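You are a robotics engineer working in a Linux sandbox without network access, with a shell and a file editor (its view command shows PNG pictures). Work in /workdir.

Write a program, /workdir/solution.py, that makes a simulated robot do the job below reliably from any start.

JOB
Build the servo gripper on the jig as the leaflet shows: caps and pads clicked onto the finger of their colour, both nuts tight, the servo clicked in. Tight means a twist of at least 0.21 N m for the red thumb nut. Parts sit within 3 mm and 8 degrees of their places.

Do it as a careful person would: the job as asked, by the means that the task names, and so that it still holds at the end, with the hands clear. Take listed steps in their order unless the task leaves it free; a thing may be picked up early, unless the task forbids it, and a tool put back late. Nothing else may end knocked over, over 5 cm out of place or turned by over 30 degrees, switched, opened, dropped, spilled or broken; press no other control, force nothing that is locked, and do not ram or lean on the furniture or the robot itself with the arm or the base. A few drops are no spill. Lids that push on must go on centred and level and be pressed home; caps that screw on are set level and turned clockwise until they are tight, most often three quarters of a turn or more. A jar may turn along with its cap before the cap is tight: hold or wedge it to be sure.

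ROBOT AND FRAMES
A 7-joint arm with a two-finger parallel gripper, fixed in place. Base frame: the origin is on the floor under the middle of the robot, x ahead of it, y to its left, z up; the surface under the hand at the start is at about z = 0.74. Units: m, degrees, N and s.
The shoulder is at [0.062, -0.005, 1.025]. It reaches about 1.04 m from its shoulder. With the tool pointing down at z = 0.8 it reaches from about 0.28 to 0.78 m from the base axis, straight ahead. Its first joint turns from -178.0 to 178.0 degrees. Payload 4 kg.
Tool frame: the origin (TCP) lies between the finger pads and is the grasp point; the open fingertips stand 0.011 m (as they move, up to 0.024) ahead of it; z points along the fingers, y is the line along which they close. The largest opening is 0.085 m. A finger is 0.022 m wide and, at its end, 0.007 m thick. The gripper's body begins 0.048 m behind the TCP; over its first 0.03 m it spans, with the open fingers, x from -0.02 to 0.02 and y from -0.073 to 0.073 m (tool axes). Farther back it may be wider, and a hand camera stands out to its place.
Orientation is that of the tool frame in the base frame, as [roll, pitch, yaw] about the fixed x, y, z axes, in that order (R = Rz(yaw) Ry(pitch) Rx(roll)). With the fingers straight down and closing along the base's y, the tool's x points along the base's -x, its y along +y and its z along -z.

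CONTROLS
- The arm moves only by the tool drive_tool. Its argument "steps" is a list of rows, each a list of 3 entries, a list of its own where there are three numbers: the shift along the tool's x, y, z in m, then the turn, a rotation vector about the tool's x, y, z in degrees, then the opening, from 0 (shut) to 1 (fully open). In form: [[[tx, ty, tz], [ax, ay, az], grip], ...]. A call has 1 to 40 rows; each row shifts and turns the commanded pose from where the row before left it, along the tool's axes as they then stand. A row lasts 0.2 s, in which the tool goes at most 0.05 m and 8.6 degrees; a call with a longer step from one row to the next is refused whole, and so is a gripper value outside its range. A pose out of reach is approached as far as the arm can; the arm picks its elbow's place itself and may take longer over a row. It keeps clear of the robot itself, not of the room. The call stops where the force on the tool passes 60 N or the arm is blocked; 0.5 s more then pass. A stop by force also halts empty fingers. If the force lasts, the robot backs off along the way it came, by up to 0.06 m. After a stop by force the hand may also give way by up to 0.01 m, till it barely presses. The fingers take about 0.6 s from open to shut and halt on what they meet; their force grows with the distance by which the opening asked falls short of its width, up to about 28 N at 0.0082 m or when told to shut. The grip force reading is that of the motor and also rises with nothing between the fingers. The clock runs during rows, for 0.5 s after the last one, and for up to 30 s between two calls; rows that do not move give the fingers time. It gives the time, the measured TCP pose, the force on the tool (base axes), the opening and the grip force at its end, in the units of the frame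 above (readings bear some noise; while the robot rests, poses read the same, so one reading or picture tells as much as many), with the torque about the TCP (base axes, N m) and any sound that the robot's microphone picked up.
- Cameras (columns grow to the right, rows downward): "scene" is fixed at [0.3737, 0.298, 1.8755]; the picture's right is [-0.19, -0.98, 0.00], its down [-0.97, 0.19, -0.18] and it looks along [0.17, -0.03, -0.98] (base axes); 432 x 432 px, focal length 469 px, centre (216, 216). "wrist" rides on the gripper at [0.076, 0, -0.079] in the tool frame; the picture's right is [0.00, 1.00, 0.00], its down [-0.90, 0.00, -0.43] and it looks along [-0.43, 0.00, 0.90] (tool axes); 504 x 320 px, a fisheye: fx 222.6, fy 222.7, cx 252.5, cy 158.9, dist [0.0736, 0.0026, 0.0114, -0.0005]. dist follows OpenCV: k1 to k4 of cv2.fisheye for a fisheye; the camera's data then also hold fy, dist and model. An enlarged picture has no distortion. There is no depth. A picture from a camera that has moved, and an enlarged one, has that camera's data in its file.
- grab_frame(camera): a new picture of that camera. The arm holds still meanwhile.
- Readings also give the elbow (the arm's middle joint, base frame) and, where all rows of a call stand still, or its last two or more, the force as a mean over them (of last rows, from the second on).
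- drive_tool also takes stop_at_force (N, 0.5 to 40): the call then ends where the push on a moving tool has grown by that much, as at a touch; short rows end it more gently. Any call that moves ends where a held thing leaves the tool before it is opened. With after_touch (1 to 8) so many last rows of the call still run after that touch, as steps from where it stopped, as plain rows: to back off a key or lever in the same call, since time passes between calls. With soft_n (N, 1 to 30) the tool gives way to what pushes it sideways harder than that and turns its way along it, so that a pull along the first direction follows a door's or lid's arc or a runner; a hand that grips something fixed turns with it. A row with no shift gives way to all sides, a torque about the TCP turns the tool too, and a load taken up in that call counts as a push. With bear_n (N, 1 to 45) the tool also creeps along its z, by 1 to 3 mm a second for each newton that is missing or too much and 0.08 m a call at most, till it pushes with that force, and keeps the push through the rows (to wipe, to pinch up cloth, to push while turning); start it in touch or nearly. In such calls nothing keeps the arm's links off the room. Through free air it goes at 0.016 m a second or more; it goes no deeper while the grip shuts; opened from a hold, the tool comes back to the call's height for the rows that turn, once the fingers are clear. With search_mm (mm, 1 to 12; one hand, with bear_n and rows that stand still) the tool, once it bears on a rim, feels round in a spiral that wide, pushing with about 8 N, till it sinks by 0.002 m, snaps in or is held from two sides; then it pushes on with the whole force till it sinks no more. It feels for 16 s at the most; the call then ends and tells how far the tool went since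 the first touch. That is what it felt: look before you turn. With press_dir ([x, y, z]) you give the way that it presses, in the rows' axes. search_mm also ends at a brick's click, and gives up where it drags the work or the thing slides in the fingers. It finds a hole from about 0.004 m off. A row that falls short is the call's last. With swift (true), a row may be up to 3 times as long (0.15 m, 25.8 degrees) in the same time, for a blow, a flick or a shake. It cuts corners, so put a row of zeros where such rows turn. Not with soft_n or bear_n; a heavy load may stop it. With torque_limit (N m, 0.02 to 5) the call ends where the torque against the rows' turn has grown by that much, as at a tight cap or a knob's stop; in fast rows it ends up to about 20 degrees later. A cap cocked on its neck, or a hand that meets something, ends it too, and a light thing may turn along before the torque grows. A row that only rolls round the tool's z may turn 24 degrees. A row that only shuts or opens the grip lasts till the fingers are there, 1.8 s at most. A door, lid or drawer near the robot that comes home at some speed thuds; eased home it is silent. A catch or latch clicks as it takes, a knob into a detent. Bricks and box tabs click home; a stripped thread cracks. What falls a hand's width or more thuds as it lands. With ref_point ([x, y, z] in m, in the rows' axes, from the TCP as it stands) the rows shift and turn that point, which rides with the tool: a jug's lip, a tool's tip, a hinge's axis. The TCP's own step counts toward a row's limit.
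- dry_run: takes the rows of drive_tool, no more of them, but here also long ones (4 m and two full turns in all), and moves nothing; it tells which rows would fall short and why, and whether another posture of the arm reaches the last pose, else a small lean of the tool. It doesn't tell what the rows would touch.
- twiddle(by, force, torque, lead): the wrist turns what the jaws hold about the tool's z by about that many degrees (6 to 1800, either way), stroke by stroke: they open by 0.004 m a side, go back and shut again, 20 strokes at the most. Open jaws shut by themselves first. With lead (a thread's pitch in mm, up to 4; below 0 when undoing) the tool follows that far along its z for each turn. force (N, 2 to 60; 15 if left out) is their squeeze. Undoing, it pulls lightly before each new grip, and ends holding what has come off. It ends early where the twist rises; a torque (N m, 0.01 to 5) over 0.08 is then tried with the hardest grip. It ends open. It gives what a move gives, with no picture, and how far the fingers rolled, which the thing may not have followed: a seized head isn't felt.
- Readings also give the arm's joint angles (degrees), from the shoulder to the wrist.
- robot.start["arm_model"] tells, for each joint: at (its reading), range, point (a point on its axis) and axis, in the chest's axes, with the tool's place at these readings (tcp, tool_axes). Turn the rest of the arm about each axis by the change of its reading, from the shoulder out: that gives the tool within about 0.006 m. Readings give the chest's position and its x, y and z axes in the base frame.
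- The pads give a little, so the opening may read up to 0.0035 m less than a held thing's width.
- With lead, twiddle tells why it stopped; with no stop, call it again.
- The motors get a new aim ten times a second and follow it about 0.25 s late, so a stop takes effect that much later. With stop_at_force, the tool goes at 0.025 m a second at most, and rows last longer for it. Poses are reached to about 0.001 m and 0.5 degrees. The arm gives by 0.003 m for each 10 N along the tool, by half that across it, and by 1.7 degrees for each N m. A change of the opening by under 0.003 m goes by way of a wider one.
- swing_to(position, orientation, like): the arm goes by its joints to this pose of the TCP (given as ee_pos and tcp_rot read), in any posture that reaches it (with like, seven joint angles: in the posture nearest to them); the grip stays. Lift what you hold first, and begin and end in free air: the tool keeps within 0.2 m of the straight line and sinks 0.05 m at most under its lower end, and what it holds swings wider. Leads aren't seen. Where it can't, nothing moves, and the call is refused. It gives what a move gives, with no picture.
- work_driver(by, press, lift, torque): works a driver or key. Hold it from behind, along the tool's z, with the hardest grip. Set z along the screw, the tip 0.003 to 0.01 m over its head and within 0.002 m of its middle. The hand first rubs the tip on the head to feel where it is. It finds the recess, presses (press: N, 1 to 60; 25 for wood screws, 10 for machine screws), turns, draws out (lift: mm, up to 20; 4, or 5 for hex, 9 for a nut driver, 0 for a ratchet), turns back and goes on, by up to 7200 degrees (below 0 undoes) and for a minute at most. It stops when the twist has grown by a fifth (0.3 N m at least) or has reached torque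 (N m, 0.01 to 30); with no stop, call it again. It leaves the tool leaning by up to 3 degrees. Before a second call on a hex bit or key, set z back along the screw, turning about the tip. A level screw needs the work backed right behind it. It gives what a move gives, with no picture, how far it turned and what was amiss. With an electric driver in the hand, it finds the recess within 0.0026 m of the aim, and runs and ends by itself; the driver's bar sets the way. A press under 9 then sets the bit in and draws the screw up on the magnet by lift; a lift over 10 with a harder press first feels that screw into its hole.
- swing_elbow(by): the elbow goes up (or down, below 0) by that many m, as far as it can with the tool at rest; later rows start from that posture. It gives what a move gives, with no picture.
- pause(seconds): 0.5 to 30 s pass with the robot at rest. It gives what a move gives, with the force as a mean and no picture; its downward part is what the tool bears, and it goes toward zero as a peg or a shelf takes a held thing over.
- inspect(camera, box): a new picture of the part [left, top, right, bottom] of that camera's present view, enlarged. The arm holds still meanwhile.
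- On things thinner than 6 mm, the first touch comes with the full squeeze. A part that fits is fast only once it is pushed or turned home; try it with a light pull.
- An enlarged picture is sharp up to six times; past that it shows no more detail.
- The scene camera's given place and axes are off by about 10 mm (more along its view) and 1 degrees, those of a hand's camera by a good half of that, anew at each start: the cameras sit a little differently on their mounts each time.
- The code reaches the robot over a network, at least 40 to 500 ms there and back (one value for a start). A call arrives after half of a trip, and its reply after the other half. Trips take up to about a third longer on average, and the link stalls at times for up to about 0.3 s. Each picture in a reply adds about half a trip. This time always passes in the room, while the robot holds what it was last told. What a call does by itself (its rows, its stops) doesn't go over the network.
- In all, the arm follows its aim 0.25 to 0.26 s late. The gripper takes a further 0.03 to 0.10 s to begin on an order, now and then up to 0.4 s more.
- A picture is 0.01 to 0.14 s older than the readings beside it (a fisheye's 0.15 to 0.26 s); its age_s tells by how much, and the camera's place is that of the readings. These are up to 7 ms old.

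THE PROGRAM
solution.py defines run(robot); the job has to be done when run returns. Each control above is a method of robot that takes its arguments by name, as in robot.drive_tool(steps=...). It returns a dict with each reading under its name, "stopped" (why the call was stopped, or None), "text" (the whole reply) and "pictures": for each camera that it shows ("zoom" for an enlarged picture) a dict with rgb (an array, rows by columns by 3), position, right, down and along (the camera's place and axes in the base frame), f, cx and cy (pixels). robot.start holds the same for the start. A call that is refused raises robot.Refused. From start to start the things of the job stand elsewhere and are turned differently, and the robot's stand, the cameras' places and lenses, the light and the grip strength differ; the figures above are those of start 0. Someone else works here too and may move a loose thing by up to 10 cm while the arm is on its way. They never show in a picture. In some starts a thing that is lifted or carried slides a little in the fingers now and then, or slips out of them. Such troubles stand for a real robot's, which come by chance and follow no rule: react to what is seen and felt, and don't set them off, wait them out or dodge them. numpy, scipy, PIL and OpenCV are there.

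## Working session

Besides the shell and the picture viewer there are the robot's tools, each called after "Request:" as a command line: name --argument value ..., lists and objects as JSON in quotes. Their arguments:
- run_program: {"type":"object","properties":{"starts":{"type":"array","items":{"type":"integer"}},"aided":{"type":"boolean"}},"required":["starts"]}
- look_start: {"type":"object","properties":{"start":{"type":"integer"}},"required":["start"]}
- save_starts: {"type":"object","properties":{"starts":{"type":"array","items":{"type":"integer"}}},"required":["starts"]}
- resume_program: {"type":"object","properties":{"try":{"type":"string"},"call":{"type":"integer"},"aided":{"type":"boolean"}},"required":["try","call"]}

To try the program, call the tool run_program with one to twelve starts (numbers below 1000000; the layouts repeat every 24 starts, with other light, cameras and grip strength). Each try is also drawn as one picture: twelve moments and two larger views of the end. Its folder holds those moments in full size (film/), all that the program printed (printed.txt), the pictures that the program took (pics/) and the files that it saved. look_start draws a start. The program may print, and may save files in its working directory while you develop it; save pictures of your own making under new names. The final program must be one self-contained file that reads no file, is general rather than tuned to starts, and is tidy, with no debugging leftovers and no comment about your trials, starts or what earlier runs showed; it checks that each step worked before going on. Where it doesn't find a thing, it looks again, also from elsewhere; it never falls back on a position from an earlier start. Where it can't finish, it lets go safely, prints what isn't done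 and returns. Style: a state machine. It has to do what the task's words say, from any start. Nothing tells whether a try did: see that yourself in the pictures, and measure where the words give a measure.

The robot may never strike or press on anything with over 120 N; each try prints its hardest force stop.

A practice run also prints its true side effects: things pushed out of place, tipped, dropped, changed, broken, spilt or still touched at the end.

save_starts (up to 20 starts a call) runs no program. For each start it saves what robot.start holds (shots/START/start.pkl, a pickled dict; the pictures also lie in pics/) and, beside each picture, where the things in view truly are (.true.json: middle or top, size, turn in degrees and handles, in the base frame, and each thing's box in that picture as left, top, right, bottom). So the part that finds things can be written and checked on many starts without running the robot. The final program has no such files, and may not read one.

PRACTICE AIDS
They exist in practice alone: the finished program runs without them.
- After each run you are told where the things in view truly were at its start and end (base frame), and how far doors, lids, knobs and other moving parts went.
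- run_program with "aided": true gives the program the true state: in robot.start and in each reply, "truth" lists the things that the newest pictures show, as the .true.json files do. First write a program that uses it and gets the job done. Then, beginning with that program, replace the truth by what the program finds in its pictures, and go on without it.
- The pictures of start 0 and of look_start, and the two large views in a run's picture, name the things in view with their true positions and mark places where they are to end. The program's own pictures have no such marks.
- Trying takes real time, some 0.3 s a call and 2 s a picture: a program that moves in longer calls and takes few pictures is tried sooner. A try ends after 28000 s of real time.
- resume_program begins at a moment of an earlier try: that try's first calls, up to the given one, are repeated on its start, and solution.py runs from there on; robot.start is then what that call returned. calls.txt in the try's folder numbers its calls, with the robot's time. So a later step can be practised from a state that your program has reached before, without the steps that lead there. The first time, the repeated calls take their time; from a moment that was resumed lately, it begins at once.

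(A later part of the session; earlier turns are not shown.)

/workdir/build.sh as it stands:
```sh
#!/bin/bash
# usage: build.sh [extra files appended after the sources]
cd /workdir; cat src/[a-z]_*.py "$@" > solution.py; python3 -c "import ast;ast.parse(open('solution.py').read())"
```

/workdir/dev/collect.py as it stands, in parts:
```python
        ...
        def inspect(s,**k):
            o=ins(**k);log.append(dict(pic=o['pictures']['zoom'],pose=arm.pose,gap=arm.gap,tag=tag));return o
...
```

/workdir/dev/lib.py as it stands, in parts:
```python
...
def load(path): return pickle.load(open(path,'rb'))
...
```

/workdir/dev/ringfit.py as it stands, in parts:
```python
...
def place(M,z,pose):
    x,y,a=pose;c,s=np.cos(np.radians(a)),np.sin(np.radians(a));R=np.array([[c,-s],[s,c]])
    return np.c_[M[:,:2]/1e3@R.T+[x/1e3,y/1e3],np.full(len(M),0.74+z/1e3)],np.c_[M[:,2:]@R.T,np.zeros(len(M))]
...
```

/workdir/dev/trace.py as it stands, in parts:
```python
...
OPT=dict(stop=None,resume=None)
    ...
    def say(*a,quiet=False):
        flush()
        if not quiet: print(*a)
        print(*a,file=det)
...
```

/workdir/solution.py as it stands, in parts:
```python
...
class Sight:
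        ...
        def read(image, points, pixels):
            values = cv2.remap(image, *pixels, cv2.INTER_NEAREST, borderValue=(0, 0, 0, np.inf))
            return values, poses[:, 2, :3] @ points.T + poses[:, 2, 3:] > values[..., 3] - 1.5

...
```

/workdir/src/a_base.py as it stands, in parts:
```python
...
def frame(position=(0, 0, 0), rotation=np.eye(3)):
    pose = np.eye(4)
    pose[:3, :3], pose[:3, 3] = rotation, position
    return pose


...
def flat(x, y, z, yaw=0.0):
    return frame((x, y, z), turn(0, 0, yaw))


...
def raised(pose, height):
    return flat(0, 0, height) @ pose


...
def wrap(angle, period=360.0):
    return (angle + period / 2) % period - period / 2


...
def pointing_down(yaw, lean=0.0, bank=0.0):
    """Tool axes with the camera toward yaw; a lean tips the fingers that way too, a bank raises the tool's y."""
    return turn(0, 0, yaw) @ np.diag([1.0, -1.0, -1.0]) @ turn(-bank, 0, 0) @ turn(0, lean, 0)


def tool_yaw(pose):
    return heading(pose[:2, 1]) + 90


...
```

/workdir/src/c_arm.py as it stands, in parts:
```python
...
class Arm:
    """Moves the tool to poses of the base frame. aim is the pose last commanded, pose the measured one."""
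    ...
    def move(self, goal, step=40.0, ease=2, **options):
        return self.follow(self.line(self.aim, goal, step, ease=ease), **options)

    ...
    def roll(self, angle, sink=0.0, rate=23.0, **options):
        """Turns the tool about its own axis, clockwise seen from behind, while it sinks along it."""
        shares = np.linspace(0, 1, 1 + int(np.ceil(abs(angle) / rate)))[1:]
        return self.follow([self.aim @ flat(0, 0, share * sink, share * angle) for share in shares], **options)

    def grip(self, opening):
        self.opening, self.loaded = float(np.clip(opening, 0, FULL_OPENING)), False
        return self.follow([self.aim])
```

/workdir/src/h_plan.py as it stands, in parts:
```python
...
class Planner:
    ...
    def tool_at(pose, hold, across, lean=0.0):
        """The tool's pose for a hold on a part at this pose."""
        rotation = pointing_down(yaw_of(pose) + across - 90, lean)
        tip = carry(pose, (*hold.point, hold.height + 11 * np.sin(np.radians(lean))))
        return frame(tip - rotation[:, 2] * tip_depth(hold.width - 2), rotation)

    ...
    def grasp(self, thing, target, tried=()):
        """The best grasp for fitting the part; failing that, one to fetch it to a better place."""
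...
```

```bash
cd /workdir && cat dev/nutx.py | head -60; grep -n -A3 "^  screw" runs/025_start76/detail.txt | cut -c1-200; grep -n -B2 -A3 "^  tighten" runs/025_start76/detail.txt runs/025_start74/detail.txt| cut -c1-220; sed -n 195,215p runs/025_start76/calls.txt; ls shots | head -3; cat src/d_cam.py | sed -n 1,147p
```

```text
def yaws():
    r=robot.inspect(camera='wrist',box=[210,150,295,260]);p=B.arm.pose[:2,3]/1e3
    return [t['yaw'] for t in r['truth'] if 'nut' in t['name'] and np.linalg.norm(p-t['centre'][:2])<0.02]
def tw(**k):
    r=robot.twiddle(**k);t=' / '.join(l for l in r['text'].split('\n') if l.startswith(('fingers','strokes','stopped','heard')))
    print(list(k.values()),t.replace('the twist at the wrist','..'),'q7',r['joint angles'][6],'nut',yaws())
def roll(n,a):
    r=robot.drive_tool(steps=[[[0,0,0],[0,0,0],0]]);out=[];print('  grip',r['grasp_force'])
    for _ in range(n):
        r=robot.drive_tool(steps=[[[0,0,0],[0,0,a],0]]);out.append(f"{r['torque'][2]:.2f}/{r['finger_gap']*1e3:.1f}/{yaws()}")
    print('roll',a,' '.join(out));robot.drive_tool(steps=[[[0,0,0],[0,0,0],0.45]]);print('  open',yaws())
def tighten():
    print('start',yaws())
    tw(by=300,force=15,torque=0.3,lead=1.0)
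    tw(by=300,force=15,torque=0.3,lead=1.0)
    roll(6,3)
    tw(by=300,force=15,torque=0.4,lead=1.0)
    tw(by=300,force=15,torque=0.4,lead=1.0)
    roll(4,3)
    roll(12,-4)
    tw(by=300,force=40,torque=0.3,lead=1.0)
    tw(by=300,force=40,torque=0.5,lead=1.0)
    tw(by=300,force=40,torque=0.7,lead=1.0)
    tw(by=300,force=60,torque=1.0,lead=1.0)
    roll(12,-4)
B.tighten=tighten
229:  screw
230-   #184 376s d6 F[0.5 -0.9 2.0] Tz 0.04 g27.0 rel[0.8 0.2 -5.1 0.0 0.1 134.7] aim[-0.4 -0.7 -1.0 0.1 -0.0 0.2] q7 -121 
231-   #185 377s d1 F[0.4 0.7 -0.1] Tz 0.01 g35.5 rel[0.2 0.6 -4.2 0.2 0.0 134.9] aim[0.3 -0.5 -0.1 0.1 -0.1 0.4] q7 -121 
232-   #186 382s d14 F[-0.8 0.5 -0.5] Tz 0.03 g35.5 rel[0.4 0.4 -4.5 -0.4 0.1 -165.5] aim[-0.5 -0.2 -0.4 -0.1 -0.3 0.0] q7 127 
runs/025_start76/detail.txt-259-   #213 467s d1 F[0.2 0.8 0.7] Tz 0.00 g35.4 rel[0.5 0.5 0.4 -0.0 0.1 64.7] aim[-0.1 0.1 -0.0 0.0 0.0 0.0] q7 -57 
runs/025_start76/detail.txt-260-   #214 469s d4 F[-0.7 0.9 0.0] Tz -0.01 g35.4 rel[-0.0 -0.3 0.6 -0.3 0.2 -25.2] aim[-0.2 -1.1 0.2 -0.2 0.1 0.1] q7 -3 
runs/025_start76/detail.txt:261:  tighten
runs/025_start76/detail.txt-262-   #215 471s d1 F[0.1 0.5 -0.2] Tz -0.04 g35.4 rel[0.3 -0.4 -0.5 0.2 -0.1 -25.2] aim[-0.3 -0.1 -0.3 -0.0 0.3 0.1] q7 -2 
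runs/025_start76/detail.txt-263-   #216 472s d1 F[0.4 0.2 -0.2] Tz 0.01 g40.5 rel[0.1 -0.6 -0.3 0.2 -0.1 -25.2] aim[-0.3 -0.3 -0.1 -0.0 0.3 0.1] q7 -2 
runs/025_start76/detail.txt-264-   #217 473s pause F[-0.4 0.7 -1.0] Tz 0.00 g40.5 rel[0.2 -0.5 -0.4 0.2 -0.1 -25.2] aim[-0.3 -0.3 -0.2 -0.0 0.3 0.1] q7 -2 
--
runs/025_start74/detail.txt-218-   #180 339s d1 F[0.2 -0.1 -1.0] Tz -0.01 g35.7 rel[-1.5 0.5 1.2 0.3 -0.3 51.2] aim[0.7 0.7 -0.0 0.0 0.0 0.0] q7 -25 
runs/025_start74/detail.txt-219-   #181 340s d3 F[0.8 -0.9 -0.8] Tz 0.01 g35.7 rel[-1.3 1.1 1.4 0.2 0.1 -9.2] aim[-0.2 1.6 0.2 -0.2 0.2 -0.4] q7 9 
runs/025_start74/detail.txt:220:  tighten
runs/025_start74/detail.txt-221-   #182 341s d1 F[0.7 -0.6 0.4] Tz -0.01 g35.7 rel[-0.8 0.0 0.4 0.0 -0.2 -9.1] aim[-0.6 0.1 0.2 -0.2 0.3 -0.3] q7 8 
runs/025_start74/detail.txt-222-   #183 342s d1 F[-0.1 0.4 -0.1] Tz -0.01 g40.4 rel[-0.1 0.8 0.8 0.0 -0.2 -9.0] aim[0.1 0.9 0.6 -0.2 0.3 -0.2] q7 8 
runs/025_start74/detail.txt-223-   #184 343s pause F[0.2 -0.8 0.1] Tz -0.02 g40.4 rel[0.0 0.9 0.6 0.0 -0.2 -9.0] aim[0.1 1.0 0.4 -0.2 0.3 -0.2] q7 8 
195 409.0 s drive_tool
196 414.2 s drive_tool
197 415.3 s drive_tool
198 420.6 s drive_tool
199 421.8 s drive_tool
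200 427.0 s drive_tool
201 428.2 s drive_tool
202 433.5 s drive_tool
203 434.9 s drive_tool
204 440.0 s drive_tool
205 441.2 s drive_tool
206 446.4 s drive_tool
207 447.6 s drive_tool
208 452.8 s drive_tool
209 454.0 s drive_tool
210 459.1 s drive_tool
211 460.3 s drive_tool
212 465.2 s drive_tool
213 466.6 s drive_tool
214 469.2 s drive_tool
215 470.9 s drive_tool
0
1
10

# ---------------------------------------------------------------- the hand camera

def given_pose(picture):
    axes = np.array([picture["right"], picture["down"], picture["along"]]).T
    return frame(1000 * np.array(picture["position"]), Rotation.from_matrix(axes).as_matrix())


def hand_hulls(gap):
    """Convex point sets, in the tool's frame, that enclose the fingers and the hand's body."""
    tip, half = tip_depth(gap), gap / 2
    pad = [(x, y, z) for x in (-11, 11) for y, z in ((half, tip), (half + 7, tip), (half + 8, tip - 16),
                                                     (half, tip - 38), (half + 20, tip - 38))]
    links = [(x, y, z) for x in (-20, 20) for y, z in ((half, tip - 40), (half + 32, tip - 40),
                                                       (5, -50), (74, -50), (5, -70), (74, -70))]
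    body = [(x, y, z) for x in (-38, 38) for y in (-45, 45) for z in (-50, -70)]
    return [np.array(points, float) * (1, side, 1) for points in (pad, links) for side in (1, -1)] + [np.array(body)]


class View:
    """An enlarged picture, with the camera's corrected pose and that of the tool."""

    def __init__(self, picture, camera):
        self.rgb = np.asarray(picture["rgb"], np.float32)
        self.level = np.log(self.rgb + 20)
        self.shape = self.rgb.shape[:2]
        self.hands = {}
        self.given = given_pose(picture)
        self.given_focal = picture["f"]
        self.centre = np.array([picture["cx"], picture["cy"]]) - 0.5
        self.tool = self.given @ inverse(camera.mount)
        self.gap = camera.arm.gap
        self.correct(camera.error)

    def correct(self, error):
        self.pose = self.given @ nudge(error)
        self.eye = self.pose[:3, 3]
        self.focal = self.given_focal * (1 + error[6] / 100)

    def project(self, points):
        local = (np.asarray(points, float) - self.eye) @ self.pose[:3, :3]
        return local[..., :2] / np.maximum(local[..., 2:], 1) * self.focal + self.centre

    def ground(self, pixels, z):
        """Where the rays of these pixels meet the height z."""
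        pixels = np.atleast_2d(pixels)
        rays = at_height((pixels - self.centre) / self.focal, 1) @ self.pose[:3, :3].T
        return self.eye + rays * ((z - self.eye[2]) / np.minimum(rays[:, 2], -0.05))[:, None]

    def scale(self, point):
        """Pixels per mm at a point."""
        return self.focal / max(1, (point - self.eye) @ self.pose[:3, 2])

    def holds(self, pixels, margin=0):
        return ((pixels >= margin) & (pixels <= np.array(self.shape[::-1]) - 1 - margin)).all(-1)

    def sample(self, image, pixels, outside=0):
        pixels = np.asarray(pixels, np.float32)
        return cv2.remap(image, pixels[..., 0], pixels[..., 1], cv2.INTER_LINEAR, borderValue=[outside] * 3)

    def pick(self, mask, pixels):
        """The mask at these pixels; False outside the picture."""
        column, row = np.clip(np.rint(pixels), 0, np.array(self.shape[::-1]) - 1).astype(int).T
        return mask[row, column] & self.holds(pixels)

    def paint(self, hulls, grow=0):
        """The mask of some convex point sets."""
        mask = np.zeros(self.shape, np.uint8)
        for points in hulls:
            pixels = np.clip(np.rint(self.project(points)), -20000, 20000).astype(np.int32)
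            cv2.fillConvexPoly(mask, cv2.convexHull(pixels), 1)
        return grown(mask, grow)

    def hand(self, grow=0):
        if grow not in self.hands:
            self.hands[grow] = self.paint([carry(self.tool, hull) for hull in hand_hulls(self.gap)], grow)
        return self.hands[grow]

    def profiles(self, image, points, normals, reach):
        """Image values across the edges through the points, every half pixel up to reach on either side."""
        pixels = self.project(points)
        ways = self.project(points + 0.1 * normals[:, 1]) - pixels
        ways /= np.linalg.norm(ways, axis=1)[:, None] + 1e-9
        across = np.c_[ways[:, 1], -ways[:, 0]]
        across *= np.where(((self.project(points + 0.1 * normals[:, 0]) - pixels) * across).sum(1) < 0, -1, 1)[:, None]
        offsets = np.arange(-round(2 * reach), round(2 * reach) + 1) / 2
        grid = pixels[:, None] + offsets[:, None] * across[:, None]
        values = sum(self.sample(image, grid + side * ways[:, None]) for side in (-1, 0, 1)) / 3
        return pixels, across, offsets, values, self.holds(grid, 1).all(1)


def grown(mask, pixels):
    size = 2 * int(round(abs(pixels))) + 1
    kernel = cv2.getStructuringElement(cv2.MORPH_ELLIPSE, (size, size))
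    return (cv2.dilate if pixels > 0 else cv2.erode)(mask.astype(np.uint8), kernel) > 0


def peaks(strength, offsets, weights=1.0):
    """For each profile: the offset of its best peak, and that peak's strength (0 if there is none)."""
    middle = strength[:, 1:-1]
    tops = np.where((middle >= strength[:, :-2]) & (middle > strength[:, 2:]), middle, 0)
    best = np.argmax(tops * (weights * np.ones_like(strength))[:, 1:-1], 1)
    rows = np.arange(len(best))
    a, b, c = (strength[rows, best + k] for k in range(3))
    return offsets[best + 1] + np.clip(0.25 * (a - c) / (a - 2 * b + c - 1e-9), -0.5, 0.5), tops[rows, best]


class Camera:
    """The hand camera. error: its true pose against the given one, and its focal error in per cent."""

    def __init__(self, robot, arm):
        self.robot, self.arm = robot, arm
        self.lens = robot.start["pictures"]["wrist"]
        self.mounts = [inverse(arm.pose) @ given_pose(self.lens)]
        self.mount = self.mounts[0]
        self.error = np.zeros(7)

    def average_mount(self, view):
        self.mounts.append(inverse(self.arm.pose) @ view.given)
        rotation = Rotation.from_matrix([m[:3, :3] for m in self.mounts[1:]]).mean().as_matrix()
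        self.mount = frame(np.mean([m[:3, 3] for m in self.mounts[1:]], 0), rotation)

    def enlarge(self, corners):
        reply = self.robot.inspect(camera="wrist", box=[int(c) for c in corners])
        return View(reply["pictures"]["zoom"], self)

    def wide(self, half_width):
        """A picture of what lies clear of the fingers."""
        middle = self.lens["cx"]
        return self.enlarge([middle - half_width, 0, middle + half_width, self.lens["cy"] + 45])

    def look(self, points):
        """A picture that takes in the points."""
        local = carry(inverse(self.arm.pose @ self.mount @ nudge(self.error)), points)
        radius = np.linalg.norm(local[:, :2], axis=1) + 1e-9
        angle = np.arctan2(radius, local[:, 2])
        bent = angle * (1 + sum(k * angle ** (2 * i + 2) for i, k in enumerate(self.lens["dist"])))
        pixels = local[:, :2] * (self.lens["f"] * bent / radius)[:, None] + (self.lens["cx"], self.lens["cy"])
        size = np.array(self.lens["rgb"].shape[1::-1])
        middle = np.clip((pixels.min(0) + pixels.max(0)) / 2, 40, size - 40)
        half = np.clip(np.abs(pixels - middle).max(0), 40, 190)
        return self.enlarge(np.r_[np.maximum(middle - half, 0), np.minimum(middle + half, size)])

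    def pose_to_see(self, point, distance, yaw, lean=0.0, slant=20.0, side=0.0):
        """The tool pose that has the point at a distance from the camera, so many degrees off the tool's axis."""
        rotation = pointing_down(yaw, lean)
        return frame(point - rotation @ (distance * turn(side, -slant, 0)[:, 2] + self.mount[:3, 3]), rotation)
```

```bash
cd /workdir && cat > dev/nx_head.py <<'EOF'

import pickle
def run(robot):
    st=dict(pickle.load(open(START+'/start.pkl','rb')));st.update({k:v for k,v in robot.pause(seconds=0.5).items() if k!='pictures'})
    class R:
        start=st;Refused=robot.Refused
        def __getattr__(s,n): return getattr(robot,n)
    arm=Arm(R());arm.opening=arm.gap;S={}
    def nut():
        r=robot.inspect(camera='wrist',box=[210,150,295,260]);p=arm.pose[:2,3]/1e3
        t=[t for t in r['truth'] if 'nut' in t['name'] and np.linalg.norm(p-t['centre'][:2])<0.02][0]
        if 'y' not in S: S.update(y=t['yaw'],a=0,c=1000*np.array(t['centre']));print(t)
        S['a']-=wrap(t['yaw']-S['y']+100)-100;S['y']=t['yaw'];return S['a']
    nut();z0=arm.pose[2,3]
    def centre(dz=0):
        g=frame((*S['c'][:2],z0+dz),pointing_down(tool_yaw(arm.aim)));arm.move(g,3,0)
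    def back(to=60): arm.roll(30*round((arm.joints[6]-to)/30) or 30)
    def T(n=3): return np.mean([robot.pause(seconds=0.5)['torque'][2] for _ in range(n)])
    def free(w=38): arm.grip(w);return '%.0f'%nut()
    exec(open('/workdir/dev/nx.py').read(),dict(globals(),**locals()))
EOF
cat > dev/nx.py <<'EOF'
for dz in (0,-5):
    back(60);centre(dz);arm.grip(0);o=[]
    for i in range(16):
        arm.roll(3 if dz or i>3 else 4);o.append('%.0f:%.0f/%.1f'%(nut(),100*T(2),arm.gap))
    print('slow',dz,*o,'open',free())
for dz in (0,-5):
  for lim in (0.25,0.3,0.35,0.4):
    back(120);centre(dz);arm.grip(0);q=arm.joints[6];s=arm.roll(230,torque_limit=lim);print('fast',dz,lim,'rolled %.0f'%(q-arm.joints[6]),bool(s),'F',arm.force,free())
EOF
(cat src/a_base.py src/c_arm.py; echo "START='/workdir/runs/025_start76'"; cat dev/nx_head.py) > solution.py; ls runs | grep 025
```

```text
025_start50
025_start55
025_start72
025_start73
025_start74
025_start76
```

Request:
resume_program --try "025_start76" --call 215 --aided true

```text
start 76: the program crashed; ended at 467 s after 2 calls; force stops 0; side effects: none; picture: runs/026_start76/film.png
truly, at the start (base frame, m): black palm plate middle [0.322, 0.455, 0.759], turned -45.0 degrees; orange finger middle [0.501, 0.19, 0.754], turned -44.0 degrees; orange gear arm middle [0.745, 0.251, 0.745], turned -141.0 degrees; white link middle [0.686, 0.077, 0.745], turned -163.0 degrees; green finger middle [0.148, 0.565, 0.754], turned -28.0 degrees; green gear arm middle [0.405, 0.589, 0.745], turned 152.0 degrees; white link middle [0.351, 0.745, 0.745], turned -95.0 degrees; brass pinion middle [0.63, 0.152, 0.749], turned 139.0 degrees; blue cover plate middle [0.249, 0.501, 0.747], turned -42.0 degrees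; metal spacer middle [0.598, 0.247, 0.746], turned -53.0 degrees; metal spacer middle [0.697, 0.316, 0.746], turned 42.0 degrees; orange retaining cap middle [0.606, 0.047, 0.747], turned -69.0 degrees; orange fingertip pad middle [0.653, 0.348, 0.75], turned 146.0 degrees; green retaining cap middle [0.7, 0.158, 0.747], turned -144.0 degrees; green fingertip pad middle [0.784, 0.146, 0.75], turned 115.0 degrees; red thumb nut middle [0.665, 0.221, 0.748], turned -136.0 degrees
truly, at the end (base frame, m): black palm plate middle [0.47, 0.357, 0.767], turned -45.0 degrees; orange finger middle [0.501, 0.19, 0.754], turned -44.0 degrees; orange gear arm middle [0.745, 0.251, 0.745], turned -141.0 degrees; white link middle [0.686, 0.077, 0.745], turned -163.0 degrees; green finger middle [0.148, 0.565, 0.754], turned -28.0 degrees; green gear arm middle [0.405, 0.589, 0.745], turned 152.0 degrees; white link middle [0.351, 0.745, 0.745], turned -95.0 degrees; brass pinion middle [0.547, 0.149, 0.749], turned 146.0 degrees; blue cover plate middle [0.249, 0.501, 0.747], turned -42.0 degrees; metal spacer middle [0.609, 0.255, 0.746], turned 155.0 degrees; orange retaining cap middle [0.606, 0.047, 0.747], turned -69.0 degrees; orange retaining cap middle [0.727, 0.012, 0.747], turned -36.0 degrees; orange fingertip pad middle [0.653, 0.348, 0.75], turned 146.0 degrees; green retaining cap middle [0.7, 0.158, 0.747], turned -144.0 degrees; green retaining cap middle [0.662, -0.049, 0.747], turned 68.0 degrees; green fingertip pad middle [0.784, 0.146, 0.75], turned 115.0 degrees
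Traceback (most recent call last):
  File "solution.py", line 369, in run
    nut();z0=arm.pose[2,3]
    ~~~^^
  File "solution.py", line 366, in nut
    t=[t for t in r['truth'] if 'nut' in t['name'] and np.linalg.norm(p-t['centre'][:2])<0.02][0]
      ~~~~~~~~~~~~~~~~~~~~~~~~~~~~~~~~~~~~~~~~~~~~~~~~~~~~~~~~~~~~~~~~~~~~~~~~~~~~~~~~~~~~~~~~^^^
IndexError: list index out of range
```

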